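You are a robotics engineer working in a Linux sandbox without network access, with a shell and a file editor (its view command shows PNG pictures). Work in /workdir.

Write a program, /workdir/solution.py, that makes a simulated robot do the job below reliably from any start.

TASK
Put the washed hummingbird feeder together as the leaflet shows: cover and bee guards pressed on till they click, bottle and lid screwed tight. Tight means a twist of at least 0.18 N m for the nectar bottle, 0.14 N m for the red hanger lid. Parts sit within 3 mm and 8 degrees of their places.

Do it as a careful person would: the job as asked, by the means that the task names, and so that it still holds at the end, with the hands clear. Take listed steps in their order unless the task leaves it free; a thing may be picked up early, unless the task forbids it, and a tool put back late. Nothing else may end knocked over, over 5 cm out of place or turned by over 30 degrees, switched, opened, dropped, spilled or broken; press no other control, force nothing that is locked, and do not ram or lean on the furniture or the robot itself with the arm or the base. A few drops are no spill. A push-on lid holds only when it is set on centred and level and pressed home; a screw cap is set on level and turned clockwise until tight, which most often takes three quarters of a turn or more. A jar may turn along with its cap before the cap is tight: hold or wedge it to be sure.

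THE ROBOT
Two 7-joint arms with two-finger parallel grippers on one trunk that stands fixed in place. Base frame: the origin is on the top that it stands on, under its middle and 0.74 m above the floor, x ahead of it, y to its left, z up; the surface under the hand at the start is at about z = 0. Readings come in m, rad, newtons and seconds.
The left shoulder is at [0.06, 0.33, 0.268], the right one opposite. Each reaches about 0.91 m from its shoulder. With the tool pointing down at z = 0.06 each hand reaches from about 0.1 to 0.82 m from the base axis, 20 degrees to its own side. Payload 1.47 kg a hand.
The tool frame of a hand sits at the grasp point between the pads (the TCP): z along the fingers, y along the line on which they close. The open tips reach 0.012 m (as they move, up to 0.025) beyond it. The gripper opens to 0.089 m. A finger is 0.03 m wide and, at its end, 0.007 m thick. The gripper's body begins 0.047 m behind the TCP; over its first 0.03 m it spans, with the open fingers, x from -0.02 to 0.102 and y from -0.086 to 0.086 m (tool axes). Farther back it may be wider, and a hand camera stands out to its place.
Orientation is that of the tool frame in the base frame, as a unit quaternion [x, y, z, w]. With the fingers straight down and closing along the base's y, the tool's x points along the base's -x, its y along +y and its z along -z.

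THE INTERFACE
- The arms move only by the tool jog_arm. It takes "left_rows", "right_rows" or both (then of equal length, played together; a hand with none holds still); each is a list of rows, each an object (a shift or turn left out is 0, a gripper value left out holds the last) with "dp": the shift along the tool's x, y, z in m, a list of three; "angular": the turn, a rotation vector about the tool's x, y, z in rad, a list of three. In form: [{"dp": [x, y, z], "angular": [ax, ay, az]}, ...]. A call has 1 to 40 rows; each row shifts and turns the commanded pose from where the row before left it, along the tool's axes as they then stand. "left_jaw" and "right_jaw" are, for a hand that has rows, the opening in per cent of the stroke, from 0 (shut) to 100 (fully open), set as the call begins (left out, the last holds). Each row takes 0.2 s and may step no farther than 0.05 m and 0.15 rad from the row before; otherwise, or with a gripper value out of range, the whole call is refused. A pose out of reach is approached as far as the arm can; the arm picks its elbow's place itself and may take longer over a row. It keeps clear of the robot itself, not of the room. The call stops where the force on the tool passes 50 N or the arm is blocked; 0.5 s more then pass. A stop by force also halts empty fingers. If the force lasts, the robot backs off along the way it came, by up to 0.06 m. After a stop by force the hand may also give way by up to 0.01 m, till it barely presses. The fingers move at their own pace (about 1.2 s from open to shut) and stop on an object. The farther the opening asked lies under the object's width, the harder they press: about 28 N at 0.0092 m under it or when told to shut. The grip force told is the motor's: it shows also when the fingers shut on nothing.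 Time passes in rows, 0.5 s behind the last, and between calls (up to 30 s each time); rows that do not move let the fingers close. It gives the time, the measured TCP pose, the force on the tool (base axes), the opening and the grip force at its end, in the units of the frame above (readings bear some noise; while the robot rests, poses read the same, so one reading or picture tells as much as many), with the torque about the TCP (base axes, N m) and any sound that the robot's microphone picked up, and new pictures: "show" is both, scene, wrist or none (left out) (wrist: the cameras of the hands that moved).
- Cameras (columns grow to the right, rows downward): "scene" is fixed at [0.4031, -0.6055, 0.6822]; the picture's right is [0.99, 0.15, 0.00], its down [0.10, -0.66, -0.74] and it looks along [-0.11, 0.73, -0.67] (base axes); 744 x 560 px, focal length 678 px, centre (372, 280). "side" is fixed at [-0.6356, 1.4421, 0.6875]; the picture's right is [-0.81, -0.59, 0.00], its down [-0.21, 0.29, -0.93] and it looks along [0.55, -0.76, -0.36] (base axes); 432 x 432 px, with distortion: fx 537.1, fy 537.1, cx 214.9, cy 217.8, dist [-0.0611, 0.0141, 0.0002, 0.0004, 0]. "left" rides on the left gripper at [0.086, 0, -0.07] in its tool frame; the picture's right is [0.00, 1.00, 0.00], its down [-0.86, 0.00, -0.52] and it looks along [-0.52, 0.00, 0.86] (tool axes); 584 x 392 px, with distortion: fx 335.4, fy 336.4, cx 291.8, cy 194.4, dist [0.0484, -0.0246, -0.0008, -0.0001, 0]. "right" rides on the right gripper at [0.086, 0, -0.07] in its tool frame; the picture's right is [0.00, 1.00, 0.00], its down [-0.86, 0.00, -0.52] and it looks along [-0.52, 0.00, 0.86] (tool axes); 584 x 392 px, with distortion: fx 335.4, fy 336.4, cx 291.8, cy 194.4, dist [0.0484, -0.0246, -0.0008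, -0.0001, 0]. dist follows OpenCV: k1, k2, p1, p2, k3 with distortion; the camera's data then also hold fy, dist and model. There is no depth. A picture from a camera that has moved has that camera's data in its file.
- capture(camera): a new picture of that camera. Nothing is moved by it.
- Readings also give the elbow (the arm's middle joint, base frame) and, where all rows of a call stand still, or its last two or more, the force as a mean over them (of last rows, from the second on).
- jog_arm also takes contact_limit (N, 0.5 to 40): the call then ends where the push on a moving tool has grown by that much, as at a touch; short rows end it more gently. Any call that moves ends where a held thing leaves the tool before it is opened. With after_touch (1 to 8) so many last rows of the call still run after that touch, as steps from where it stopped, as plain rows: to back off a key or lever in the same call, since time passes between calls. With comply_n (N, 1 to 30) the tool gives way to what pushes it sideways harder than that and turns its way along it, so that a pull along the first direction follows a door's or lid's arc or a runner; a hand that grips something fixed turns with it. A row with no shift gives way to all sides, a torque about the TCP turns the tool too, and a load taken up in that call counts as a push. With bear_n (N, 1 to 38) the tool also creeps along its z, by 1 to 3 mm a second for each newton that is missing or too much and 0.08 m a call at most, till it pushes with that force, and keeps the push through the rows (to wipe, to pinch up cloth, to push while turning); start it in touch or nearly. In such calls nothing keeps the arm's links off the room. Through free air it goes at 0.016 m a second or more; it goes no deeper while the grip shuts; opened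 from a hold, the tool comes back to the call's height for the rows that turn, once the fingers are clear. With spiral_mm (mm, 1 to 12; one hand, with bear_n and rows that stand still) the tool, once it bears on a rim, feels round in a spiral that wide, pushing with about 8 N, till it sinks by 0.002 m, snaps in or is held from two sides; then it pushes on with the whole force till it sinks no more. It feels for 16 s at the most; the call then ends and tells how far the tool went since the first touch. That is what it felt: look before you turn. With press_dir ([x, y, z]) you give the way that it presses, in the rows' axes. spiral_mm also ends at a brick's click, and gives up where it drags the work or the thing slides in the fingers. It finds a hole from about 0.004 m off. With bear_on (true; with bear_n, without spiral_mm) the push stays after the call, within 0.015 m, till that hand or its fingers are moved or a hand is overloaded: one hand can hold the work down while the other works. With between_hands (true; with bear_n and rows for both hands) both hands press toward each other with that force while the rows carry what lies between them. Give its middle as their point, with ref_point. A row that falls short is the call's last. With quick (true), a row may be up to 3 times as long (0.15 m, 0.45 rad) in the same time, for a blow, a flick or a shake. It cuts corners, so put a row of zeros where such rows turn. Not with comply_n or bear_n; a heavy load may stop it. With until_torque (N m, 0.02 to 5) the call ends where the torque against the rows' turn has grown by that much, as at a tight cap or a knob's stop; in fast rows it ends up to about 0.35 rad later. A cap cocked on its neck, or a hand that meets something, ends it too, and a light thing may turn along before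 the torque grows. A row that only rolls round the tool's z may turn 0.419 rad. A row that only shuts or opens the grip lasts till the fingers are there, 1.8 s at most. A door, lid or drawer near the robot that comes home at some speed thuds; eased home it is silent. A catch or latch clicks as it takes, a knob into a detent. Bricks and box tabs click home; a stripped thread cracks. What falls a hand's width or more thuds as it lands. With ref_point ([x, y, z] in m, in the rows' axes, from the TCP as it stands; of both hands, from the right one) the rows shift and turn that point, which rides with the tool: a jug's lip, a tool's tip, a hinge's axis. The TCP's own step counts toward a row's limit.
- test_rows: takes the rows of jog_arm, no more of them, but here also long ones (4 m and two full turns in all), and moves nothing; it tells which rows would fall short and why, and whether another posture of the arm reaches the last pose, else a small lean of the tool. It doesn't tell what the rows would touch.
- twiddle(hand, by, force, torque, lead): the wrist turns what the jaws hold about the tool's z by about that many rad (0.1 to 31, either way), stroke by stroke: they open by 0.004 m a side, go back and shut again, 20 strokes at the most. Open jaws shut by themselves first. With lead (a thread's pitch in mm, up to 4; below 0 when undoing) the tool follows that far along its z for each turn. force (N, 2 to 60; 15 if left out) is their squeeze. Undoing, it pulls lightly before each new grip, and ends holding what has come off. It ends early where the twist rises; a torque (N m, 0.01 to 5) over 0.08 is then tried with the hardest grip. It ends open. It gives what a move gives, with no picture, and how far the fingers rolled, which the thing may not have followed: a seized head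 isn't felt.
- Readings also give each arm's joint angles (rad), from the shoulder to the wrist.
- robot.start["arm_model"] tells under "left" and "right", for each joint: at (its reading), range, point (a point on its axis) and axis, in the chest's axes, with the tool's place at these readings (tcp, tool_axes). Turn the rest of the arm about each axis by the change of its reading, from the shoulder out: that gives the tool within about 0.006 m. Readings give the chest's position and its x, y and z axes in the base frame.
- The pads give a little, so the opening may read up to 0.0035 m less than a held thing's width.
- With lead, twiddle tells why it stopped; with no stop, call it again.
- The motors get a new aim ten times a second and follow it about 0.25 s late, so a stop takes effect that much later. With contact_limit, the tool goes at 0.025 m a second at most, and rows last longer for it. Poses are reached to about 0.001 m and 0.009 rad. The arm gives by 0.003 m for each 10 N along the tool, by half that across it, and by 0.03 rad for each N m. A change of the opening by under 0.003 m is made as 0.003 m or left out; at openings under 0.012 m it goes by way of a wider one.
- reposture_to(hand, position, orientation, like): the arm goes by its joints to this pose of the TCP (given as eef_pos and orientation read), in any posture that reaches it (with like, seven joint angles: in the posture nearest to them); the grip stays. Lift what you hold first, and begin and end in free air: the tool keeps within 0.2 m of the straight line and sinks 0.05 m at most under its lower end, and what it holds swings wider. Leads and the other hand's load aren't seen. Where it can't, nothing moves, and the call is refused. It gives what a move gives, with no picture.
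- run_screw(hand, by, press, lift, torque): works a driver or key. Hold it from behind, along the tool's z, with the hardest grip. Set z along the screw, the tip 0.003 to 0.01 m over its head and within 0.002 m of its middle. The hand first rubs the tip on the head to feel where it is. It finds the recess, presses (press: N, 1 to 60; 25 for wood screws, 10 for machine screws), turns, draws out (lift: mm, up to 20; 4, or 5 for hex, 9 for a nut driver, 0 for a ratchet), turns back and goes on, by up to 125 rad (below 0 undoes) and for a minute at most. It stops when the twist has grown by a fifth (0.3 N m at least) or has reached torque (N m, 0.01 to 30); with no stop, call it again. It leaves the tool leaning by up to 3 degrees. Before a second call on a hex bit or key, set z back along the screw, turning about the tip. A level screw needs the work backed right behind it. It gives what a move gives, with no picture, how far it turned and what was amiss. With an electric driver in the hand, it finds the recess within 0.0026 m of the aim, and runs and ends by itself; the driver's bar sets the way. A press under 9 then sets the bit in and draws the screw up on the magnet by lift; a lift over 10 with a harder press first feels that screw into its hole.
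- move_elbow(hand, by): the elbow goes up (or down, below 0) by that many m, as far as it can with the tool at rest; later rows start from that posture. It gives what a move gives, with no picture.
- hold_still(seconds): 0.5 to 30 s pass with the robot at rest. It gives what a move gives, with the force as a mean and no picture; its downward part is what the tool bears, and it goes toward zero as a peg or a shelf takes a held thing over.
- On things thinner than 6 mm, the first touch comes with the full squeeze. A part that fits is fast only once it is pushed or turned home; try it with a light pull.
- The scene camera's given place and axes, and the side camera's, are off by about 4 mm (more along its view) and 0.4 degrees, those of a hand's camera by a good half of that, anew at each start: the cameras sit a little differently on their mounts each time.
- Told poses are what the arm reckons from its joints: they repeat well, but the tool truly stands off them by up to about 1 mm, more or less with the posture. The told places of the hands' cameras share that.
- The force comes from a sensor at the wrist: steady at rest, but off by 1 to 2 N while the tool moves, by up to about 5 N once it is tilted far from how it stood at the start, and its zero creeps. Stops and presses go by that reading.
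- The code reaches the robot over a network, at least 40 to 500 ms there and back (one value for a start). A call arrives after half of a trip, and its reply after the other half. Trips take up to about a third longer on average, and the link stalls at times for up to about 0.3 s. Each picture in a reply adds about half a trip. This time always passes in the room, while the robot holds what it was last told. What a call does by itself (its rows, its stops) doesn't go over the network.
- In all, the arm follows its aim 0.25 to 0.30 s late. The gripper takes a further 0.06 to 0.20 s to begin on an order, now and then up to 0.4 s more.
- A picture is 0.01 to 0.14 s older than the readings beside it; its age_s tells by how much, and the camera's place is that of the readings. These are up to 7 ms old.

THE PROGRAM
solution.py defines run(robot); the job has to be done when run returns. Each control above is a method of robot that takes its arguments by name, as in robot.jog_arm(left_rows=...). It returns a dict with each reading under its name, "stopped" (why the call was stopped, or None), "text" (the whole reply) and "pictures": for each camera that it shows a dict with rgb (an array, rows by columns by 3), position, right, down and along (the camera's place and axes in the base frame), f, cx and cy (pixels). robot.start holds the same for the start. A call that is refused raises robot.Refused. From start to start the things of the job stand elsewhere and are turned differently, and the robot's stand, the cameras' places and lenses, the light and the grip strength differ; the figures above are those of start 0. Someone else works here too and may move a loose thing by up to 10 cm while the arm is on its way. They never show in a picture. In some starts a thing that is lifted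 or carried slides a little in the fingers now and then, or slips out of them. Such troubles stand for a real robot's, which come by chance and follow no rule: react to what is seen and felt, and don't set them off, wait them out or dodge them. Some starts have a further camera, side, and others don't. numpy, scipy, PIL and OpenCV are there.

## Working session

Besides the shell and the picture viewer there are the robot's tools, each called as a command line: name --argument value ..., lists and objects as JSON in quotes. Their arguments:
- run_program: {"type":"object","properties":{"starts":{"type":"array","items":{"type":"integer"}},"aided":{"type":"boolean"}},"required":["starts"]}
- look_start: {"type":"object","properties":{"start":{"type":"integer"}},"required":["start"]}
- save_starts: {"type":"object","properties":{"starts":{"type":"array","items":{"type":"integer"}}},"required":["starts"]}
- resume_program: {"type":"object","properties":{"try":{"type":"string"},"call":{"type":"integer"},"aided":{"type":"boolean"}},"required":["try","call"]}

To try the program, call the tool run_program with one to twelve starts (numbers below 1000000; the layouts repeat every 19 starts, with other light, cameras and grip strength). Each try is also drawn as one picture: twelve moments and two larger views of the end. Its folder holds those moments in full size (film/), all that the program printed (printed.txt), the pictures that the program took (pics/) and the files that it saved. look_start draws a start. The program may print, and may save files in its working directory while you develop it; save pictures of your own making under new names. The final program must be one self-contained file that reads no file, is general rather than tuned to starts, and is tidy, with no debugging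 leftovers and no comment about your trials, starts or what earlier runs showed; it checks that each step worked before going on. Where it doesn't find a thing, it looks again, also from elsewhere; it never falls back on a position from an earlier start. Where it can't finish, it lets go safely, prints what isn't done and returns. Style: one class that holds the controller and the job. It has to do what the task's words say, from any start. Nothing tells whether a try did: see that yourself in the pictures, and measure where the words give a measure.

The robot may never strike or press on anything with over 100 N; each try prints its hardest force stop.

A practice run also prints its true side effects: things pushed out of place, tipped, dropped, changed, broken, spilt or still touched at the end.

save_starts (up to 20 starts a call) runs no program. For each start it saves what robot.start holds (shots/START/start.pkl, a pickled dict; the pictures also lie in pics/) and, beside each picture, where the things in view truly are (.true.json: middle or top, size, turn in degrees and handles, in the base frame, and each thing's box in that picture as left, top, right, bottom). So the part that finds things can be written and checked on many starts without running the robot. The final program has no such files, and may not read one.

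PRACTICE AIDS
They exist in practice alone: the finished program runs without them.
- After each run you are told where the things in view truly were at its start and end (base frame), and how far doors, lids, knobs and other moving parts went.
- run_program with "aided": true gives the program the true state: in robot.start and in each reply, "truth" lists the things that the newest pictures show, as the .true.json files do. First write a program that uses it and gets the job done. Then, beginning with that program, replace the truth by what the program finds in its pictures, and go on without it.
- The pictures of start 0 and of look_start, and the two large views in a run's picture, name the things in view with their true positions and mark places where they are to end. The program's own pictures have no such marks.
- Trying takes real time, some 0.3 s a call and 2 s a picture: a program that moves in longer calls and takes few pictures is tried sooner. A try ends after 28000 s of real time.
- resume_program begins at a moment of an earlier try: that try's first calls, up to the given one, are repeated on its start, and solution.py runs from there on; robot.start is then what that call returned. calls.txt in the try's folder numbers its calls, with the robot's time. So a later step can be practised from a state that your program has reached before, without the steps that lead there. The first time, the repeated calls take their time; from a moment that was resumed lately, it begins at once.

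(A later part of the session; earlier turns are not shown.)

run_program --starts '[300,301,302,303,304,305,306,307,308,309,310,311]' --aided true

```text
start 300: the program ran to its end; ended at 1134 s after 484 calls; force stops 0; side effects: none; picture: runs/033_start300/film.png
truly, at the start (base frame, m): nectar basin middle [0.55, -0.01, 0.015], turned 180.0 degrees; green perch ring middle [0.82, 0.063, 0.006], turned 75.0 degrees; white feeder flower middle [0.667, -0.019, 0.006], turned 127.0 degrees; white feeder flower middle [0.665, 0.041, 0.006], turned 48.0 degrees; white feeder flower middle [0.82, -0.164, 0.006], turned -107.0 degrees; white feeder flower middle [0.438, 0.02, 0.006], turned 51.0 degrees; black seal ring middle [0.136, -0.071, 0.003], turned -11.0 degrees; red basin cover middle [0.355, 0.228, 0.016], turned -142.0 degrees; yellow bee guard middle [0.657, 0.105, 0.007], turned 35.0 degrees; yellow bee guard middle [0.454, 0.068, 0.007], turned 128.0 degrees; yellow bee guard middle [0.356, 0.035, 0.007], turned -127.0 degrees; yellow bee guard middle [0.446, -0.047, 0.007], turned -80.0 degrees; nectar bottle middle [0.473, -0.154, 0.028], turned 28.0 degrees; red hanger lid middle [0.279, 0.068, 0.018], turned -170.0 degrees; leaflet middle [0.654, -0.366, 0.133], turned 175.0 degrees
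truly, at the end (base frame, m): nectar basin middle [0.579, -0.005, 0.015], turned 167.0 degrees; green perch ring middle [0.58, -0.005, 0.01], turned 93.0 degrees; white feeder flower middle [0.611, -0.031, 0.04], turned 105.0 degrees; white feeder flower middle [0.547, 0.021, 0.04], turned -39.0 degrees; white feeder flower middle [0.553, -0.037, 0.04], turned -57.0 degrees; white feeder flower middle [0.605, 0.027, 0.04], turned 123.0 degrees; black seal ring middle [0.579, -0.005, 0.037], turned -44.0 degrees; red basin cover middle [0.579, -0.005, 0.038], turned -174.0 degrees; yellow bee guard middle [0.547, 0.021, 0.053], turned 115.0 degrees; yellow bee guard middle [0.605, 0.027, 0.053], turned 56.0 degrees; yellow bee guard middle [0.553, -0.036, 0.053], turned -48.0 degrees; yellow bee guard middle [0.611, -0.03, 0.053], turned -134.0 degrees; nectar bottle middle [0.579, -0.005, 0.096], turned -66.0 degrees; red hanger lid middle [0.579, -0.005, 0.16], turned -176.0 degrees; leaflet middle [0.654, -0.366, 0.133], turned 175.0 degrees
Setback in finding the parts: the right arm was stopped on its way
Setback in placing cover 1 of 1: the cover does not go into its place
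Setback in placing flower 4 of 4: the flower is out of reach
Setback in placing flower 4 of 4: the flower is out of reach
The feeder is put together.

start 301: the program ran to its end; ended at 1017 s after 491 calls; force stops 0; side effects: none; picture: runs/033_start301/film.png
truly, at the start (base frame, m): nectar basin middle [0.293, 0.364, 0.015], turned -86.0 degrees; green perch ring middle [0.264, 0.573, 0.006], turned 173.0 degrees; white feeder flower middle [0.397, 0.512, 0.006], turned 171.0 degrees; white feeder flower middle [0.43, 0.456, 0.006], turned -96.0 degrees; white feeder flower middle [0.402, 0.213, 0.006], turned -16.0 degrees; white feeder flower middle [0.516, 0.251, 0.006], turned 70.0 degrees; black seal ring middle [0.151, 0.025, 0.003], turned -13.0 degrees; red basin cover middle [0.195, 0.151, 0.016], turned 49.0 degrees; yellow bee guard middle [0.471, 0.273, 0.007], turned -175.0 degrees; yellow bee guard middle [0.439, -0.009, 0.007], turned -179.0 degrees; yellow bee guard middle [0.415, 0.141, 0.007], turned 65.0 degrees; yellow bee guard middle [0.33, 0.041, 0.007], turned 158.0 degrees; nectar bottle middle [0.413, -0.09, 0.028], turned 18.0 degrees; red hanger lid middle [0.479, 0.103, 0.018], turned -110.0 degrees; leaflet middle [0.683, 0.305, 0.133], turned -90.0 degrees
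truly, at the end (base frame, m): nectar basin middle [0.42, 0.346, 0.015], turned -93.0 degrees; green perch ring middle [0.421, 0.346, 0.01], turned 164.0 degrees; white feeder flower middle [0.439, 0.31, 0.04], turned -134.0 degrees; white feeder flower middle [0.456, 0.365, 0.04], turned -115.0 degrees; white feeder flower middle [0.4, 0.382, 0.04], turned -98.0 degrees; white feeder flower middle [0.384, 0.327, 0.04], turned 136.0 degrees; black seal ring middle [0.419, 0.346, 0.037], turned -3.0 degrees; red basin cover middle [0.42, 0.346, 0.038], turned 73.0 degrees; yellow bee guard middle [0.456, 0.366, 0.053], turned -101.0 degrees; yellow bee guard middle [0.439, 0.31, 0.053], turned -28.0 degrees; yellow bee guard middle [0.4, 0.382, 0.053], turned -27.0 degrees; yellow bee guard middle [0.384, 0.327, 0.053], turned 66.0 degrees; nectar bottle middle [0.42, 0.346, 0.096], turned -4.0 degrees; red hanger lid middle [0.42, 0.346, 0.16], turned -110.0 degrees
Setback in placing perch 1 of 1: the perch is out of reach
Setback in placing flower 3 of 4: the flower has slid in the fingers
Setback in placing guard 4 of 4: the guard slipped out of the left hand
The feeder is put together.

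start 302: the program ran to its end; ended at 893 s after 413 calls; force stops 0; side effects: none; picture: runs/033_start302/film.png
truly, at the start (base frame, m): nectar basin middle [0.227, 0.031, 0.015], turned -168.0 degrees; green perch ring middle [0.262, 0.259, 0.006], turned -6.0 degrees; white feeder flower middle [0.548, 0.277, 0.006], turned 155.0 degrees; white feeder flower middle [0.393, 0.343, 0.006], turned -56.0 degrees; white feeder flower middle [0.455, 0.249, 0.006], turned 97.0 degrees; white feeder flower middle [0.364, 0.129, 0.006], turned 0.0 degrees; black seal ring middle [0.393, -0.397, 0.003], turned -85.0 degrees; red basin cover middle [0.194, -0.176, 0.016], turned -110.0 degrees; yellow bee guard middle [0.441, 0.062, 0.007], turned -115.0 degrees; yellow bee guard middle [0.342, 0.008, 0.007], turned -111.0 degrees; yellow bee guard middle [0.544, 0.179, 0.007], turned 90.0 degrees; yellow bee guard middle [0.562, -0.112, 0.007], turned 149.0 degrees; nectar bottle middle [0.493, -0.26, 0.028], turned -29.0 degrees; red hanger lid middle [0.278, -0.336, 0.018], turned -21.0 degrees; leaflet middle [0.709, 0.094, 0.133], turned -85.0 degrees
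truly, at the end (base frame, m): nectar basin middle [0.239, 0.016, 0.015], turned -177.0 degrees; green perch ring middle [0.238, 0.017, 0.01], turned -15.0 degrees; white feeder flower middle [0.259, -0.019, 0.04], turned -96.0 degrees; white feeder flower middle [0.203, -0.004, 0.04], turned -150.0 degrees; white feeder flower middle [0.219, 0.052, 0.04], turned 12.0 degrees; white feeder flower middle [0.275, 0.036, 0.04], turned 29.0 degrees; black seal ring middle [0.238, 0.016, 0.037], turned -63.0 degrees; red basin cover middle [0.239, 0.016, 0.038], turned -106.0 degrees; yellow bee guard middle [0.218, 0.052, 0.053], turned -41.0 degrees; yellow bee guard middle [0.274, 0.036, 0.053], turned -67.0 degrees; yellow bee guard middle [0.203, -0.004, 0.053], turned 166.0 degrees; yellow bee guard middle [0.259, -0.019, 0.053], turned -136.0 degrees; nectar bottle middle [0.239, 0.016, 0.096], turned -37.0 degrees; red hanger lid middle [0.239, 0.016, 0.16], turned -30.0 degrees
The feeder is put together.

start 303: the program ran to its end; ended at 637 s after 332 calls; force stops 0; side effects: none; picture: runs/033_start303/film.png
truly, at the start (base frame, m): nectar basin middle [0.287, 0.285, 0.015], turned -115.0 degrees; green perch ring middle [0.509, 0.361, 0.006], turned -124.0 degrees; white feeder flower middle [0.337, -0.013, 0.006], turned 19.0 degrees; white feeder flower middle [0.252, 0.042, 0.006], turned 19.0 degrees; white feeder flower middle [0.541, 0.088, 0.006], turned 141.0 degrees; white feeder flower middle [0.512, -0.073, 0.006], turned -86.0 degrees; black seal ring middle [0.336, -0.137, 0.003], turned 178.0 degrees; red basin cover middle [0.235, -0.162, 0.016], turned -1.0 degrees; yellow bee guard middle [0.455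, 0.206, 0.007], turned 49.0 degrees; yellow bee guard middle [0.367, -0.322, 0.007], turned -80.0 degrees; yellow bee guard middle [0.465, -0.082, 0.007], turned 9.0 degrees; yellow bee guard middle [0.084, -0.245, 0.007], turned -125.0 degrees; nectar bottle middle [0.45, -0.206, 0.028], turned 10.0 degrees; red hanger lid middle [0.468, -0.346, 0.018], turned -109.0 degrees; leaflet middle [0.719, 0.0, 0.133], turned -90.0 degrees
truly, at the end (base frame, m): nectar basin middle [0.335, 0.2, 0.015], turned -109.0 degrees; green perch ring middle [0.334, 0.2, 0.01], turned -122.0 degrees; white feeder flower middle [0.328, 0.24, 0.04], turned 100.0 degrees; white feeder flower middle [0.376, 0.207, 0.04], turned 82.0 degrees; white feeder flower middle [0.295, 0.193, 0.04], turned -134.0 degrees; white feeder flower middle [0.343, 0.16, 0.04], turned -8.0 degrees; black seal ring middle [0.336, -0.137, 0.003], turned 178.0 degrees; red basin cover middle [0.335, 0.2, 0.038], turned -35.0 degrees; yellow bee guard middle [0.376, 0.207, 0.053], turned -30.0 degrees; yellow bee guard middle [0.367, -0.322, 0.007], turned -80.0 degrees; yellow bee guard middle [0.328, 0.24, 0.053], turned -76.0 degrees; yellow bee guard middle [0.084, -0.245, 0.007], turned -125.0 degrees; nectar bottle middle [0.45, -0.206, 0.028], turned 10.0 degrees; red hanger lid middle [0.468, -0.346, 0.018], turned -109.0 degrees
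Setback in placing guard 3 of 4: the fingers did not get hold of the guard
Setback in placing guard 3 of 4: the fingers did not get hold of the guard
Setback in placing guard 3 of 4: the fingers did not get hold of the guard
Setback in placing guard 3 of 4: the fingers did not get hold of the guard
Setback in placing guard 3 of 4: the fingers did not get hold of the guard
Not done: placing guard 3 of 4, placing guard 4 of 4, placing seal 1 of 1, placing bottle 1 of 1, screwing the bottle tight, placing lid 1 of 1, screwing the lid tight

start 304: the program ran to its end; ended at 1406 s after 606 calls; force stops 0; side effects: none; picture: runs/033_start304/film.png
truly, at the start (base frame, m): nectar basin middle [0.337, 0.223, 0.015], turned -179.0 degrees; green perch ring middle [0.305, 0.481, 0.006], turned 153.0 degrees; white feeder flower middle [0.612, 0.371, 0.006], turned -92.0 degrees; white feeder flower middle [0.546, 0.143, 0.006], turned 68.0 degrees; white feeder flower middle [0.411, 0.095, 0.006], turned -109.0 degrees; white feeder flower middle [0.485, 0.15, 0.006], turned -168.0 degrees; black seal ring middle [0.291, -0.121, 0.003], turned -90.0 degrees; red basin cover middle [0.173, -0.177, 0.016], turned 18.0 degrees; yellow bee guard middle [0.571, -0.023, 0.007], turned 49.0 degrees; yellow bee guard middle [0.476, 0.076, 0.007], turned 107.0 degrees; yellow bee guard middle [0.168, 0.212, 0.007], turned 10.0 degrees; yellow bee guard middle [0.286, 0.094, 0.007], turned -125.0 degrees; nectar bottle middle [0.358, 0.013, 0.028], turned 18.0 degrees; red hanger lid middle [0.498, 0.009, 0.018], turned -105.0 degrees; leaflet middle [0.712, 0.108, 0.133], turned -86.0 degrees
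truly, at the end (base frame, m): nectar basin middle [0.356, 0.254, 0.015], turned 176.0 degrees; green perch ring middle [0.357, 0.254, 0.01], turned 145.0 degrees; white feeder flower middle [0.362, 0.214, 0.04], turned -82.0 degrees; white feeder flower middle [0.316, 0.248, 0.04], turned -28.0 degrees; white feeder flower middle [0.397, 0.26, 0.04], turned -136.0 degrees; white feeder flower middle [0.351, 0.294, 0.04], turned 98.0 degrees; black seal ring middle [0.356, 0.253, 0.037], turned -52.0 degrees; red basin cover middle [0.356, 0.254, 0.038], turned 53.0 degrees; yellow bee guard middle [0.362, 0.213, 0.053], turned 132.0 degrees; yellow bee guard middle [0.316, 0.248, 0.053], turned -170.0 degrees; yellow bee guard middle [0.351, 0.294, 0.053], turned -74.0 degrees; yellow bee guard middle [0.397, 0.26, 0.053], turned 139.0 degrees; nectar bottle middle [0.356, 0.254, 0.096], turned -48.0 degrees; red hanger lid middle [0.356, 0.254, 0.16], turned -106.0 degrees
The feeder is put together.

start 305: the program ran to its end; ended at 860 s after 420 calls; force stops 0; side effects: none; picture: runs/033_start305/film.png
truly, at the start (base frame, m): nectar basin middle [0.381, 0.204, 0.015], turned 1.0 degrees; green perch ring middle [0.282, 0.503, 0.006], turned 170.0 degrees; white feeder flower middle [0.428, 0.444, 0.006], turned 82.0 degrees; white feeder flower middle [0.475, 0.329, 0.006], turned 101.0 degrees; white feeder flower middle [0.414, 0.046, 0.006], turned 71.0 degrees; white feeder flower middle [0.531, 0.203, 0.006], turned 155.0 degrees; black seal ring middle [0.231, -0.106, 0.003], turned -75.0 degrees; red basin cover middle [0.204, 0.094, 0.016], turned 56.0 degrees; yellow bee guard middle [0.538, 0.366, 0.007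], turned 64.0 degrees; yellow bee guard middle [0.472, 0.283, 0.007], turned 166.0 degrees; yellow bee guard middle [0.528, 0.01, 0.007], turned 20.0 degrees; yellow bee guard middle [0.291, 0.245, 0.007], turned -169.0 degrees; nectar bottle middle [0.415, -0.181, 0.028], turned -68.0 degrees; red hanger lid middle [0.257, -0.219, 0.018], turned -115.0 degrees; leaflet middle [0.693, 0.252, 0.133], turned -95.0 degrees
truly, at the end (base frame, m): nectar basin middle [0.44, 0.196, 0.015], turned 5.0 degrees; green perch ring middle [0.44, 0.195, 0.01], turned 175.0 degrees; white feeder flower middle [0.465, 0.164, 0.04], turned 164.0 degrees; white feeder flower middle [0.407, 0.17, 0.04], turned 38.0 degrees; white feeder flower middle [0.415, 0.228, 0.04], turned 164.0 degrees; white feeder flower middle [0.472, 0.221, 0.04], turned 146.0 degrees; black seal ring middle [0.44, 0.195, 0.037], turned -37.0 degrees; red basin cover middle [0.44, 0.196, 0.038], turned 83.0 degrees; yellow bee guard middle [0.465, 0.163, 0.053], turned 144.0 degrees; yellow bee guard middle [0.472, 0.221, 0.053], turned 143.0 degrees; yellow bee guard middle [0.408, 0.17, 0.053], turned -64.0 degrees; yellow bee guard middle [0.414, 0.228, 0.053], turned 104.0 degrees; nectar bottle middle [0.44, 0.196, 0.096], turned -91.0 degrees; red hanger lid middle [0.44, 0.196, 0.16], turned -120.0 degrees
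The feeder is put together.

start 306: the program ran to its end; ended at 1079 s after 460 calls; force stops 0; side effects: none; picture: runs/033_start306/film.png
truly, at the start (base frame, m): nectar basin middle [0.421, 0.306, 0.015], turned -14.0 degrees; green perch ring middle [0.195, 0.51, 0.006], turned 58.0 degrees; white feeder flower middle [0.371, 0.546, 0.006], turned 93.0 degrees; white feeder flower middle [0.426, 0.499, 0.006], turned 132.0 degrees; white feeder flower middle [0.449, 0.437, 0.006], turned -66.0 degrees; white feeder flower middle [0.209, 0.126, 0.006], turned -45.0 degrees; black seal ring middle [0.278, 0.026, 0.003], turned 8.0 degrees; red basin cover middle [0.394, 0.009, 0.016], turned 88.0 degrees; yellow bee guard middle [0.242, 0.204, 0.007], turned -93.0 degrees; yellow bee guard middle [0.422, 0.183, 0.007], turned -85.0 degrees; yellow bee guard middle [0.286, 0.151, 0.007], turned 90.0 degrees; yellow bee guard middle [0.506, 0.158, 0.007], turned -10.0 degrees; nectar bottle middle [0.294, -0.184, 0.028], turned 101.0 degrees; red hanger lid middle [0.184, -0.131, 0.018], turned -136.0 degrees; leaflet middle [0.698, 0.3, 0.133], turned -90.0 degrees
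truly, at the end (base frame, m): nectar basin middle [0.462, 0.302, 0.015], turned -17.0 degrees; green perch ring middle [0.461, 0.303, 0.01], turned 54.0 degrees; white feeder flower middle [0.422, 0.296, 0.04], turned 8.0 degrees; white feeder flower middle [0.457, 0.342, 0.04], turned -154.0 degrees; white feeder flower middle [0.503, 0.307, 0.04], turned -136.0 degrees; white feeder flower middle [0.468, 0.261, 0.04], turned 26.0 degrees; black seal ring middle [0.462, 0.302, 0.037], turned 38.0 degrees; red basin cover middle [0.462, 0.302, 0.038], turned 53.0 degrees; yellow bee guard middle [0.468, 0.261, 0.053], turned -101.0 degrees; yellow bee guard middle [0.503, 0.307, 0.053], turned -1.0 degrees; yellow bee guard middle [0.421, 0.296, 0.053], turned 173.0 degrees; yellow bee guard middle [0.456, 0.342, 0.053], turned 73.0 degrees; nectar bottle middle [0.462, 0.302, 0.096], turned 53.0 degrees; red hanger lid middle [0.462, 0.302, 0.16], turned 34.0 degrees
Setback in placing flower 1 of 4: the flower has moved
Setback in placing flower 1 of 4: the flower is no longer where it was
Setback in placing lid 1 of 1: the lid slipped out of the left hand
The feeder is put together.

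start 307: the program ran to its end; ended at 809 s after 402 calls; force stops 0; side effects: none; picture: runs/033_start307/film.png
truly, at the start (base frame, m): nectar basin middle [0.431, 0.287, 0.015], turned 86.0 degrees; green perch ring middle [0.27, 0.513, 0.006], turned 36.0 degrees; white feeder flower middle [0.519, 0.517, 0.006], turned 127.0 degrees; white feeder flower middle [0.48, 0.172, 0.006], turned -147.0 degrees; white feeder flower middle [0.451, 0.582, 0.006], turned -87.0 degrees; white feeder flower middle [0.319, 0.258, 0.006], turned 36.0 degrees; black seal ring middle [0.181, -0.021, 0.003], turned 117.0 degrees; red basin cover middle [0.34, 0.058, 0.016], turned -169.0 degrees; yellow bee guard middle [0.573, 0.359, 0.007], turned -121.0 degrees; yellow bee guard middle [0.418, 0.428, 0.007], turned 22.0 degrees; yellow bee guard middle [0.229, 0.174, 0.007], turned 148.0 degrees; yellow bee guard middle [0.187, -0.165, 0.007], turned -117.0 degrees; nectar bottle middle [0.522, 0.018, 0.028], turned -108.0 degrees; red hanger lid middle [0.358, -0.137, 0.018], turned -118.0 degrees; leaflet middle [0.723, 0.318, 0.133], turned -88.0 degrees
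truly, at the end (base frame, m): nectar basin middle [0.478, 0.286, 0.015], turned 84.0 degrees; green perch ring middle [0.477, 0.287, 0.01], turned 34.0 degrees; white feeder flower middle [0.437, 0.295, 0.04], turned -156.0 degrees; white feeder flower middle [0.486, 0.326, 0.04], turned -175.0 degrees; white feeder flower middle [0.469, 0.246, 0.04], turned -174.0 degrees; white feeder flower middle [0.518, 0.278, 0.04], turned 25.0 degrees; black seal ring middle [0.478, 0.286, 0.037], turned 145.0 degrees; red basin cover middle [0.478, 0.286, 0.038], turned -147.0 degrees; yellow bee guard middle [0.486, 0.326, 0.053], turned -168.0 degrees; yellow bee guard middle [0.518, 0.277, 0.053], turned 115.0 degrees; yellow bee guard middle [0.438, 0.295, 0.053], turned 58.0 degrees; yellow bee guard middle [0.469, 0.246, 0.053], turned 156.0 degrees; nectar bottle middle [0.478, 0.286, 0.096], turned -138.0 degrees; red hanger lid middle [0.478, 0.286, 0.16], turned -122.0 degrees
The feeder is put together.

start 308: the program ran to its end; ended at 988 s after 463 calls; force stops 0; side effects: none; picture: runs/033_start308/film.png
truly, at the start (base frame, m): nectar basin middle [0.596, -0.001, 0.015], turned 108.0 degrees; green perch ring middle [0.314, -0.174, 0.006], turned -141.0 degrees; white feeder flower middle [0.545, 0.134, 0.006], turned 114.0 degrees; white feeder flower middle [0.405, 0.099, 0.006], turned 175.0 degrees; white feeder flower middle [0.161, 0.039, 0.006], turned -53.0 degrees; white feeder flower middle [0.45, 0.016, 0.006], turned -84.0 degrees; black seal ring middle [0.691, 0.12, 0.003], turned 23.0 degrees; red basin cover middle [0.82, -0.113, 0.016], turned 114.0 degrees; yellow bee guard middle [0.72, 0.061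, 0.007], turned 23.0 degrees; yellow bee guard middle [0.701, 0.196, 0.007], turned 1.0 degrees; yellow bee guard middle [0.507, 0.229, 0.007], turned 10.0 degrees; yellow bee guard middle [0.488, 0.188, 0.007], turned 65.0 degrees; nectar bottle middle [0.787, -0.275, 0.028], turned 31.0 degrees; red hanger lid middle [0.861, 0.08, 0.018], turned -97.0 degrees; leaflet middle [0.508, 0.378, 0.133], turned -2.0 degrees
truly, at the end (base frame, m): nectar basin middle [0.615, -0.019, 0.015], turned 101.0 degrees; green perch ring middle [0.615, -0.018, 0.01], turned -151.0 degrees; white feeder flower middle [0.627, 0.02, 0.04], turned 73.0 degrees; white feeder flower middle [0.576, -0.007, 0.04], turned 91.0 degrees; white feeder flower middle [0.603, -0.058, 0.04], turned -108.0 degrees; white feeder flower middle [0.655, -0.031, 0.04], turned -125.0 degrees; black seal ring middle [0.615, -0.018, 0.037], turned -18.0 degrees; red basin cover middle [0.615, -0.019, 0.038], turned 118.0 degrees; yellow bee guard middle [0.654, -0.031, 0.053], turned -39.0 degrees; yellow bee guard middle [0.576, -0.007, 0.053], turned -94.0 degrees; yellow bee guard middle [0.603, -0.058, 0.053], turned -85.0 degrees; yellow bee guard middle [0.628, 0.02, 0.053], turned -27.0 degrees; nectar bottle middle [0.615, -0.019, 0.096], turned 99.0 degrees; red hanger lid middle [0.615, -0.019, 0.16], turned -100.0 degrees; leaflet middle [0.508, 0.378, 0.133], turned -2.0 degrees
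The feeder is put together.

start 309: the program ran to its end; ended at 1016 s after 452 calls; force stops 0; side effects: none; picture: runs/033_start309/film.png
truly, at the start (base frame, m): nectar basin middle [0.344, 0.062, 0.015], turned 15.0 degrees; green perch ring middle [0.291, 0.26, 0.006], turned -78.0 degrees; white feeder flower middle [0.435, 0.485, 0.006], turned 21.0 degrees; white feeder flower middle [0.476, -0.05, 0.006], turned 33.0 degrees; white feeder flower middle [0.565, 0.154, 0.006], turned 150.0 degrees; white feeder flower middle [0.562, -0.125, 0.006], turned 32.0 degrees; black seal ring middle [0.235, -0.192, 0.003], turned 6.0 degrees; red basin cover middle [0.376, -0.101, 0.016], turned -89.0 degrees; yellow bee guard middle [0.377, -0.235, 0.007], turned -51.0 degrees; yellow bee guard middle [0.492, 0.207, 0.007], turned 87.0 degrees; yellow bee guard middle [0.273, -0.332, 0.007], turned -17.0 degrees; yellow bee guard middle [0.465, -0.001, 0.007], turned -160.0 degrees; nectar bottle middle [0.064, -0.145, 0.028], turned 75.0 degrees; red hanger lid middle [0.443, -0.229, 0.018], turned -32.0 degrees; leaflet middle [0.712, 0.108, 0.133], turned -92.0 degrees
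truly, at the end (base frame, m): nectar basin middle [0.373, 0.051, 0.015], turned 3.0 degrees; green perch ring middle [0.373, 0.052, 0.01], turned -90.0 degrees; white feeder flower middle [0.343, 0.023, 0.04], turned 43.0 degrees; white feeder flower middle [0.401, 0.021, 0.04], turned 25.0 degrees; white feeder flower middle [0.403, 0.079, 0.04], turned 81.0 degrees; white feeder flower middle [0.345, 0.08, 0.04], turned 97.0 degrees; black seal ring middle [0.373, 0.051, 0.037], turned 42.0 degrees; red basin cover middle [0.373, 0.051, 0.038], turned -92.0 degrees; yellow bee guard middle [0.345, 0.081, 0.053], turned -146.0 degrees; yellow bee guard middle [0.403, 0.079, 0.053], turned 163.0 degrees; yellow bee guard middle [0.343, 0.023, 0.053], turned 11.0 degrees; yellow bee guard middle [0.401, 0.021, 0.053], turned -83.0 degrees; nectar bottle middle [0.373, 0.051, 0.096], turned -92.0 degrees; red hanger lid middle [0.373, 0.051, 0.16], turned -39.0 degrees
Setback in placing guard 1 of 4: the guard has slid in the fingers
The feeder is put together.

start 310: the program ran to its end; ended at 1011 s after 501 calls; force stops 0; side effects: none; picture: runs/033_start310/film.png
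truly, at the start (base frame, m): nectar basin middle [0.451, -0.034, 0.015], turned -156.0 degrees; green perch ring middle [0.187, -0.122, 0.006], turned -85.0 degrees; white feeder flower middle [0.207, 0.168, 0.006], turned 86.0 degrees; white feeder flower middle [0.321, 0.092, 0.006], turned 152.0 degrees; white feeder flower middle [0.231, 0.04, 0.006], turned -23.0 degrees; white feeder flower middle [0.434, 0.22, 0.006], turned -106.0 degrees; black seal ring middle [0.812, -0.108, 0.003], turned -50.0 degrees; red basin cover middle [0.705, 0.154, 0.016], turned 125.0 degrees; yellow bee guard middle [0.486, 0.161, 0.007], turned -124.0 degrees; yellow bee guard middle [0.436, 0.123, 0.007], turned 158.0 degrees; yellow bee guard middle [0.862, -0.001, 0.007], turned 171.0 degrees; yellow bee guard middle [0.732, 0.026, 0.007], turned 129.0 degrees; nectar bottle middle [0.621, -0.066, 0.028], turned -10.0 degrees; red hanger lid middle [0.611, -0.245, 0.018], turned 167.0 degrees; leaflet middle [0.505, 0.374, 0.133], turned 0.0 degrees
truly, at the end (base frame, m): nectar basin middle [0.481, -0.028, 0.015], turned -161.0 degrees; green perch ring middle [0.482, -0.027, 0.01], turned -89.0 degrees; white feeder flower middle [0.452, -0.056, 0.04], turned 117.0 degrees; white feeder flower middle [0.51, -0.057, 0.04], turned -154.0 degrees; white feeder flower middle [0.51, 0.001, 0.04], turned 44.0 degrees; white feeder flower middle [0.452, 0.002, 0.04], turned 172.0 degrees; black seal ring middle [0.481, -0.027, 0.037], turned 44.0 degrees; red basin cover middle [0.481, -0.028, 0.038], turned 90.0 degrees; yellow bee guard middle [0.51, 0.001, 0.053], turned 147.0 degrees; yellow bee guard middle [0.51, -0.057, 0.053], turned 113.0 degrees; yellow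 bee guard middle [0.452, -0.056, 0.053], turned -115.0 degrees; yellow bee guard middle [0.453, 0.002, 0.053], turned 163.0 degrees; nectar bottle middle [0.481, -0.028, 0.096], turned -25.0 degrees; red hanger lid middle [0.481, -0.028, 0.16], turned 160.0 degrees; leaflet middle [0.505, 0.374, 0.133], turned 0.0 degrees
Setback in placing flower 3 of 4: the flower has slid in the fingers
Setback in placing seal 1 of 1: the seal slipped out of the right hand
The feeder is put together.

start 311: the program ran to its end; ended at 840 s after 434 calls; force stops 0; side effects: none; picture: runs/033_start311/film.png
truly, at the start (base frame, m): nectar basin middle [0.295, -0.093, 0.015], turned 129.0 degrees; green perch ring middle [0.22, 0.143, 0.006], turned -158.0 degrees; white feeder flower middle [0.509, 0.096, 0.006], turned -161.0 degrees; white feeder flower middle [0.434, 0.151, 0.006], turned 137.0 degrees; white feeder flower middle [0.55, -0.008, 0.006], turned -43.0 degrees; white feeder flower middle [0.226, -0.221, 0.006], turned 93.0 degrees; black seal ring middle [0.325, -0.542, 0.003], turned 83.0 degrees; red basin cover middle [0.469, -0.253, 0.016], turned -81.0 degrees; yellow bee guard middle [0.544, -0.359, 0.007], turned 38.0 degrees; yellow bee guard middle [0.316, -0.214, 0.007], turned -11.0 degrees; yellow bee guard middle [0.57, -0.133, 0.007], turned -172.0 degrees; yellow bee guard middle [0.495, -0.506, 0.007], turned 161.0 degrees; nectar bottle middle [0.444, -0.043, 0.028], turned -78.0 degrees; red hanger lid middle [0.314, -0.4, 0.018], turned 116.0 degrees; leaflet middle [0.721, -0.12, 0.133], turned -86.0 degrees
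truly, at the end (base frame, m): nectar basin middle [0.324, -0.073, 0.015], turned 119.0 degrees; green perch ring middle [0.323, -0.074, 0.01], turned -169.0 degrees; white feeder flower middle [0.3, -0.106, 0.04], turned -91.0 degrees; white feeder flower middle [0.291, -0.049, 0.04], turned 36.0 degrees; white feeder flower middle [0.348, -0.04, 0.04], turned -126.0 degrees; white feeder flower middle [0.357, -0.098, 0.04], turned 72.0 degrees; black seal ring middle [0.324, -0.074, 0.037], turned 28.0 degrees; red basin cover middle [0.324, -0.073, 0.038], turned -81.0 degrees; yellow bee guard middle [0.291, -0.049, 0.053], turned -42.0 degrees; yellow bee guard middle [0.357, -0.097, 0.053], turned -106.0 degrees; yellow bee guard middle [0.348, -0.04, 0.053], turned 92.0 degrees; yellow bee guard middle [0.3, -0.106, 0.053], turned 65.0 degrees; nectar bottle middle [0.324, -0.073, 0.096], turned -97.0 degrees; red hanger lid middle [0.324, -0.073, 0.16], turned 110.0 degrees
Setback in placing flower 1 of 4: the flower has slid in the fingers
Setback in placing flower 3 of 4: the flower has moved
Setback in placing flower 3 of 4: the flower is no longer where it was
The feeder is put together.
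```

```bash
cd /workdir; n=$(grep -n 'did not get hold' runs/033_start303/log.txt | head -1 | cut -d: -f1); sed -n "$((n-22)),$((n+22))p" runs/033_start303/log.txt | grep -v '   view' | cut -c1-210
```

```text
212 t421 jog_ {'left_jaw': 100.0} l [325.5 241.5 136.5] yaw-264 z[0.1 0.2] F[0.2, 0.3, 0.1] T[-0.04, 0.03, 0.0] gap88.7/0.0 
213 t422 jog_  l [325.5 241.5 136.5] yaw-264 z[0.1 0.2] F[0.2, 0.4, 0.1] T[-0.05, 0.03, 0.0] gap88.7/0.0 
   feeder cover [335.6 200.8  22. ] r[ 0.   0.  10.7] true-own [-0.6 -0.8 -0. ] yaw -35.0 tilt 0
214 t426 repo  r [ 178.1 -773.6  413.4] yaw-74 z[0.3 0.2] F[0.0, 0.0, -0.2] T[-0.02, -0.01, -0.02] gap88.7/0.0 q[-1.15 -0.02 -0.16  1.53  0.    1.63 -0.01] 
215 t428 repo  r [  60.6 -660.1  299.8] yaw-89 z[-0.1 -0.1] F[0.2, 0.0, -0.2] T[-0.01, 0.02, 0.0] gap88.7/0.1 q[-1.52 -0.51 -0.04  2.31 -0.02  1.34  0.01] 
216 t432 repo  l [261.8 -32.6 138.5] yaw-18 z[-16.8 -29.8] F[0.3, 0.1, 0.3] T[0.0, 0.04, -0.03] gap88.7/0.1 q[ 0.8  -0.12  0.03  2.55  0.98  0.75 -0.27] 
217 t435 repo  l [ 103.3 -215.    88.3] yaw-120 z[-23.6 -40.4] F[0.2, -0.2, 0.2] T[0.04, 0.03, -0.05] gap88.7/0.1 q[ 1.28  0.32  0.06  2.27  1.91  0.62 -2.5 ] 
218 t436 jog_  l [ 103.6 -214.8   88.4] yaw-120 z[-23.6 -40.5] F[0.2, -0.2, 0.2] T[0.03, 0.03, -0.05] gap88.7/0.1 
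   measure guard [  84.6 -243.5    0. ] r[0. 0. 0.] true-own [-0.6 -1.5  0. ] yaw -125.0 tilt 0
219 t439 jog_ {'left_jaw': 33.75} l [ 102.1 -212.6   88.1] yaw-120 z[-23.6 -40.5] F[0.3, -0.2, 0.2] T[0.04, 0.03, -0.07] gap30.4/0.0 
220 t440 jog_  l [  93.3 -228.5   63.2] yaw-120 z[-23.6 -40.5] F[0.4, 0.0, 0.3] T[0.03, 0.03, -0.06] gap30.4/0.2 ["left hand out of reach, approached as far as the arm can: row 3 (row 3: the arm would meet the 
221 t441 jog_  l [  93.3 -228.5   63.2] yaw-120 z[-23.6 -40.5] F[0.4, -0.1, 0.3] T[0.03, 0.04, -0.07] gap30.4/0.0 ["left hand out of reach, approached as far as the arm can: row 1 (row 1: the arm would meet the
222 t442 jog_  l [  93.3 -228.5   63.2] yaw-120 z[-23.6 -40.5] F[0.4, 0.0, 0.3] T[0.04, 0.03, -0.06] gap30.4/0.0 ["left hand out of reach, approached as far as the arm can: row 1 (row 1: the arm would meet the 
223 t443 jog_  l [  93.3 -228.5   63.2] yaw-120 z[-23.6 -40.5] F[0.4, -0.3, 0.3] T[0.04, 0.03, -0.08] gap30.4/0.0 ["left hand out of reach, approached as far as the arm can: row 1 (row 1: the arm would meet the
224 t444 jog_ {'contact_limit': 6} l [  93.3 -228.7   61.4] yaw-120 z[-23.6 -40.5] F[0.3, -0.1, 0.3] T[0.04, 0.03, -0.05] gap30.4/0.1 ["left hand out of reach, approached as far as the arm can: row 2 (row 2: th
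225 t446 jog_ {'left_jaw': 0.0} l [  93.3 -228.7   61.4] yaw-120 z[-23.6 -40.5] F[0.4, -0.1, 0.4] T[0.04, 0.03, -0.06] gap0.0/21.1 
226 t447 jog_  l [  93.3 -228.7   61.4] yaw-120 z[-23.6 -40.5] F[0.2, 0.0, 0.2] T[0.02, 0.02, -0.04] gap0.0/21.5 
   FORGET guard [  84.7 -243.7    0. ] r[0. 0. 0.]
## Setback in placing guard 3 of 4: the fingers did not get hold of the guard
227 t448 jog_ {'left_jaw': 13.5} l [  93.3 -228.7   61.3] yaw-120 z[-23.6 -40.5] F[0.3, 0.0, 0.3] T[0.02, 0.03, -0.05] gap12.1/0.0 
228 t450 jog_  l [  93.2 -228.4  121. ] yaw-120 z[-23.6 -40.5] F[0.1, -0.3, 0.3] T[0.05, 0.01, -0.05] gap12.1/0.0 
229 t450 capt {'camera': 'scene'} ['taken']
230 t454 repo  l [419.3 -49.1 223. ] yaw-96 z[ -4.4 -44.6] F[0.0, -0.4, 0.2] T[0.05, 0.03, -0.02] gap12.1/0.0 q[ 0.62  0.   -0.04  2.27  1.23  0.83 -1.97] 
231 t456 repo  l [487.8 325.5 264.4] yaw-61 z[ 12.2 -26.7] F[0.2, -0.1, 0.3] T[0.04, 0.07, -0.01] gap12.1/0.1 q[-0.27 -0.26  0.03  2.29  0.62  1.08 -1.58] 
232 t458 repo  l [225.5 615.2 299.5] yaw-8 z[ 0.2 -0.1] F[0.3, 0.0, 0.1] T[0.01, 0.06, 0.0] gap12.1/0.1 q[-1.04 -0.51 -0.    2.31  0.    1.34 -1.19] 
233 t460 repo  r [ 266.7 -480.8  352.1] yaw-35 z[ 8.4 -5.3] F[0.1, -0.2, -0.5] T[0.02, -0.03, -0.01] gap88.7/0.1 q[-0.6  -0.92 -0.02  2.44 -0.01  1.44  0.  ] 
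234 t462 repo  r [ 235.1 -275.   368.2] yaw18 z[18.4  6.5] F[0.8, -0.4, -0.9] T[0.07, 0.06, 0.01] gap88.7/0.1 q[ 0.33 -1.32 -0.02  2.57 -0.01  1.55  0.  ] 
REFUSED reposture_to it found no way there; nothing moved [ 1.25 -1.74  0.    2.7  -0.    1.66  0.  ] [ 0.1   -0.209  0.356]
235 t464 repo  r [ 169.5 -223.   365. ] yaw45 z[16.9 17.1] F[1.1, -0.3, -0.6] T[0.05, 0.1, 0.05] gap88.7/0.0 q[ 0.77 -1.53 -0.    2.63  0.01  1.6  -0.02] 
236 t465 repo  r [ 101.2 -208.5  356.3] yaw72 z[ 9.1 27.1] F[1.1, 0.4, -0.3] T[-0.04, 0.14, 0.07] gap88.7/0.0 q[ 1.22 -1.73  0.    2.69  0.01  1.66 -0.03] 
237 t467 jog_  r [ 100.  -208.8  356.5] yaw72 z[ 9.  27.1] F[1.0, 0.2, -0.2] T[-0.02, 0.12, 0.06] gap88.7/0.1 
   NEW true guard v067 right [  82.9 -244.6    5. ] q1.00 s0.85 c23 blur6
238 t472 repo  l [475.9 333.8 249.5] yaw-63 z[  8.3 -27. ] F[0.0, 0.1, 0.0] T[-0.01, 0.02, 0.0] gap12.1/0.0 q[-0.29 -0.22  0.02  2.28  0.58  1.13 -1.6 ] 
239 t474 repo  l [413.6 -29.6 194. ] yaw-101 z[-10.1 -42.7] F[0.4, -0.1, 0.3] T[0.04, 0.06, -0.06] gap12.1/0.2 q[ 0.32  0.06  0.2   2.26  1.14  0.93 -2.02] 
240 t476 repo  l [ 104.8 -215.1   88.2] yaw-128 z[-28.7 -37.2] F[0.3, -0.3, 0.2] T[0.04, 0.03, -0.07] gap12.1/0.2 q[ 1.25  0.35  0.04  2.23  1.73  0.72 -2.44] 
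241 t479 jog_ {'left_jaw': 100.0} l [ 104.1 -216.1   87.6] yaw-128 z[-28.7 -37.2] F[0.4, -0.2, 0.1] T[0.01, 0.05, -0.07] gap88.4/0.0 
242 t480 jog_  l [ 104.3 -216.1   87.7] yaw-128 z[-28.7 -37.2] F[0.4, -0.2, 0.1] T[0.02, 0.05, -0.07] gap88.4/0.1 
   measure guard [  84.7 -243.5    0. ] r[0. 0. 0.] true-own [-0.7 -1.5  0. ] yaw -125.0 tilt 0
```

```bash
cd /workdir && n=$(grep -n 'stopped on its way' runs/033_start300/log.txt | head -1 | cut -d: -f1); sed -n "$((n-6)),$((n+5))p" runs/033_start300/log.txt | grep -v '   view' | cut -c1-330; grep -h -E '^leaflet' runs/033_start300/log.txt;  n=$(grep -n 'cover does not go' runs/033_start300/log.txt | head -1 | cut -d: -f1); sed -n "$((n-24)),$((n))p" runs/033_start300/log.txt | grep -v '   view' | cut -c1-170
```

```text
   NEW FALSE seal v013 None [ 91.1 -93.2   5. ] q1.00 s1.00 c57 blur21
17 t66 repo  r [361.8 -91.6 411.5] yaw38 z[0.2 0.2] F[-0.1, 0.3, 0.3] T[-0.05, -0.02, 0.0] gap88.8/0.0 q[ 0.67 -0.28  0.    1.8   0.    1.61  0.  ] 
18 t68 repo  r [ 418.5 -365.8  499.2] yaw-6 z[-0.3  0. ] F[0.0, 0.1, 0.2] T[-0.02, 0.01, 0.0] gap88.8/0.0 q[-0.09 -0.23 -0.    1.48 -0.    1.9  -0.  ] 
19 t71 repo  r [ 285.9 -352.6  470.1] yaw-6 z[14.6 -1.6] F[0.3, 0.0, 0.1] T[0.0, 0.05, 0.0] gap88.8/0.1 q[-0.09 -0.91 -0.    2.1  -0.    1.7   0.  ] 
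20 t75 repo  r [ 391.1 -373.9  591.9] yaw7 z[56.   7.3] F[-0.7, -0.8, 0.8] T[0.0, 0.16, 0.1] gap88.8/0.1 q[ 0.28 -1.15 -0.09  2.5   1.94 -0.1  -2.09] ['the right forearm leant on something, up to 20 N', 'stops so far: 1', 'stopped (right hand): the arm was blocked (forearm on something outside); the commanded pose is now the mea
   CLOSE right leaf/wall -21.3 other 414.5 [ 0.28 -1.15 -0.09  2.5   1.94 -0.1  -2.09]
## Setback in finding the parts: the right arm was stopped on its way
21 t75 capt {'camera': 'scene'} ['taken']
22 t81 repo  l [449.7 386.4 315.5] yaw8 z[14.8  2.1] F[0.1, -0.1, 0.3] T[0.0, 0.05, -0.01] gap88.8/0.1 q[-0.14 -0.5  -0.    2.34 -0.    1.04 -0.  ] ['stops so far: 1']
23 t83 repo  l [384.   23.  346.1] yaw-43 z[ 20.9 -19.7] F[0.3, 0.2, 0.1] T[-0.01, 0.07, -0.04] gap88.8/0.0 q[ 0.74 -0.5   0.02  2.37  0.02  0.74 -0.01] ['stops so far: 1']
24 t85 jog_  l [384.   23.2 346. ] yaw-43 z[ 20.9 -19.9] F[0.2, 0.0, 0.3] T[0.03, 0.05, -0.02] gap88.8/0.1 ['stops so far: 1']
leaflet [ 639.3 -385.6    0. ] r[  0.    0.  175.2] (array([ 0., -1.,  0.]), np.float64(0.5042956032178223))
68 t188 jog_ {'contact_limit': 6} l [355.5 227.2  39.4] yaw-52 z[ 0.2 -0.1] F[0.4, -0.7, 0.5] T[0.1, 0.05, -0.01] gap51.9/0.0 ['stops so far: 1']
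69 t190 jog_ {'left_jaw': 0.0} l [355.6 227.1  39.6] yaw-52 z[ 0.2 -0.2] F[-0.2, -0.7, 1.7] T[0.06, 0.16, -0.02] gap40.0/28.0 ['stops so far: 1']
70 t191 jog_  l [355.6 227.1  39.5] yaw-52 z[ 0.2 -0.2] F[0.4, -0.8, 0.4] T[0.1, 0.04, -0.01] gap40.0/27.6 ['stops so far: 1']
71 t192 jog_  l [354.9 227.3  59.7] yaw-52 z[ 0.2 -0.1] F[0.3, -0.7, -0.4] T[0.1, 0.04, -0.01] gap40.0/28.1 ['stops so far: 1']
72 t195 jog_  l [355.3 227.2 109.8] yaw-52 z[ 0.2 -0.1] F[0.1, -0.4, -0.5] T[0.06, 0.01, -0.01] gap40.0/28.3 ['stops so far: 1']
   inhand cover steady 0.44
   hold cover [355.3 227.3  70.3] r[-0.1 -0.1 -7.1] true-own [-0.3  0.7 -0.3] yaw -142.0 tilt 0
73 t197 repo  l [473.3 119.6 143.8] yaw-63 z[0.4 0.3] F[-0.1, -0.6, -0.3] T[0.09, -0.02, -0.01] gap40.0/27.6 q[ 0.42  0.08  0.05  2.2  -0.02  0.85 -0.62] ['stops so far: 
74 t199 repo  l [548.9 -11.7 129. ] yaw-74 z[0.2 0. ] F[0.3, -0.8, -0.4] T[0.09, 0.04, -0.01] gap40.0/27.9 q[ 0.62  0.52 -0.01  1.63  0.01  1.   -0.69] ['stops so far: 1'
75 t202 jog_  l [549.1 -12.4 129.4] yaw-74 z[0.2 0. ] F[0.3, -0.8, -0.2] T[0.12, 0.05, -0.01] gap40.0/28.1 ['stops so far: 1']
   inhand cover steady 0.29
   hold cover [549.1 -12.2  89.9] r[  0.1   0.  -28.9] true-own [-0.1  1.2 -0.9] yaw -164.0 tilt 0
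   feeder perch [549.1 -11.8   3.5] r[ 0.   0.  61.1] true-own [ 0.9  1.8 -0.5] yaw 105.0 tilt 0
76 t206 jog_  l [548.8 -11.9  77. ] yaw-74 z[0.2 0. ] F[0.3, -0.4, -0.2] T[0.06, 0.05, -0.01] gap40.0/28.0 ['stops so far: 1']
77 t209 jog_ {'contact_limit': 2.5} l [548.8 -12.3  67.4] yaw-74 z[ 0.1 -0.1] F[0.1, -0.7, 0.6] T[0.08, 0.02, -0.01] gap40.0/27.6 ['stops so far: 1', "stopped in row 8 (l
78 t210 jog_ {'contact_limit': 2.5} l [548.9 -12.4  67.4] yaw-74 z[ 0.  -0.2] F[0.1, -0.6, 0.9] T[0.08, 0.05, 0.0] gap40.0/28.0 ['stops so far: 1', "stopped in row 3 (lef
79 t212 jog_ {'press_dir': [-0.0027997406093282716, -0.00039368229838520306, 0.999996003225397], 'bear_n': 5} l [549.6 -12.5  67.3] yaw-74 z[ 0.  -0.2] F[-1.8, 0.5, 5.4] 
80 t214 jog_ {'contact_limit': 2.5} l [549.5 -12.4  67.4] yaw-74 z[ 0.  -0.2] F[0.2, -0.5, 1.1] T[0.08, 0.06, -0.01] gap40.0/27.9 ['stops so far: 1', "stopped in row 3 (l
81 t231 jog_ {'press_dir': [-0.0027997406093282716, -0.00039368229838520306, 0.999996003225397], 'bear_n': 8, 'spiral_mm': 3} l [550.4 -16.4  67.3] yaw-74 z[ 0.4 -0.2] F[
82 t232 jog_ {'contact_limit': 2.5} l [550.4 -16.3  67.4] yaw-74 z[ 0.4 -0.2] F[0.6, 0.0, 1.3] T[0.06, 0.12, -0.02] gap40.0/27.7 ['stops so far: 1', "stopped in row 3 (le
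83 t236 jog_  l [550.5 -16.1  86.6] yaw-74 z[ 0.4 -0.2] F[0.6, -0.7, -0.4] T[0.11, 0.08, -0.01] gap40.0/27.4 ['stops so far: 1']
## Setback in placing cover 1 of 1: the cover does not go into its place
```

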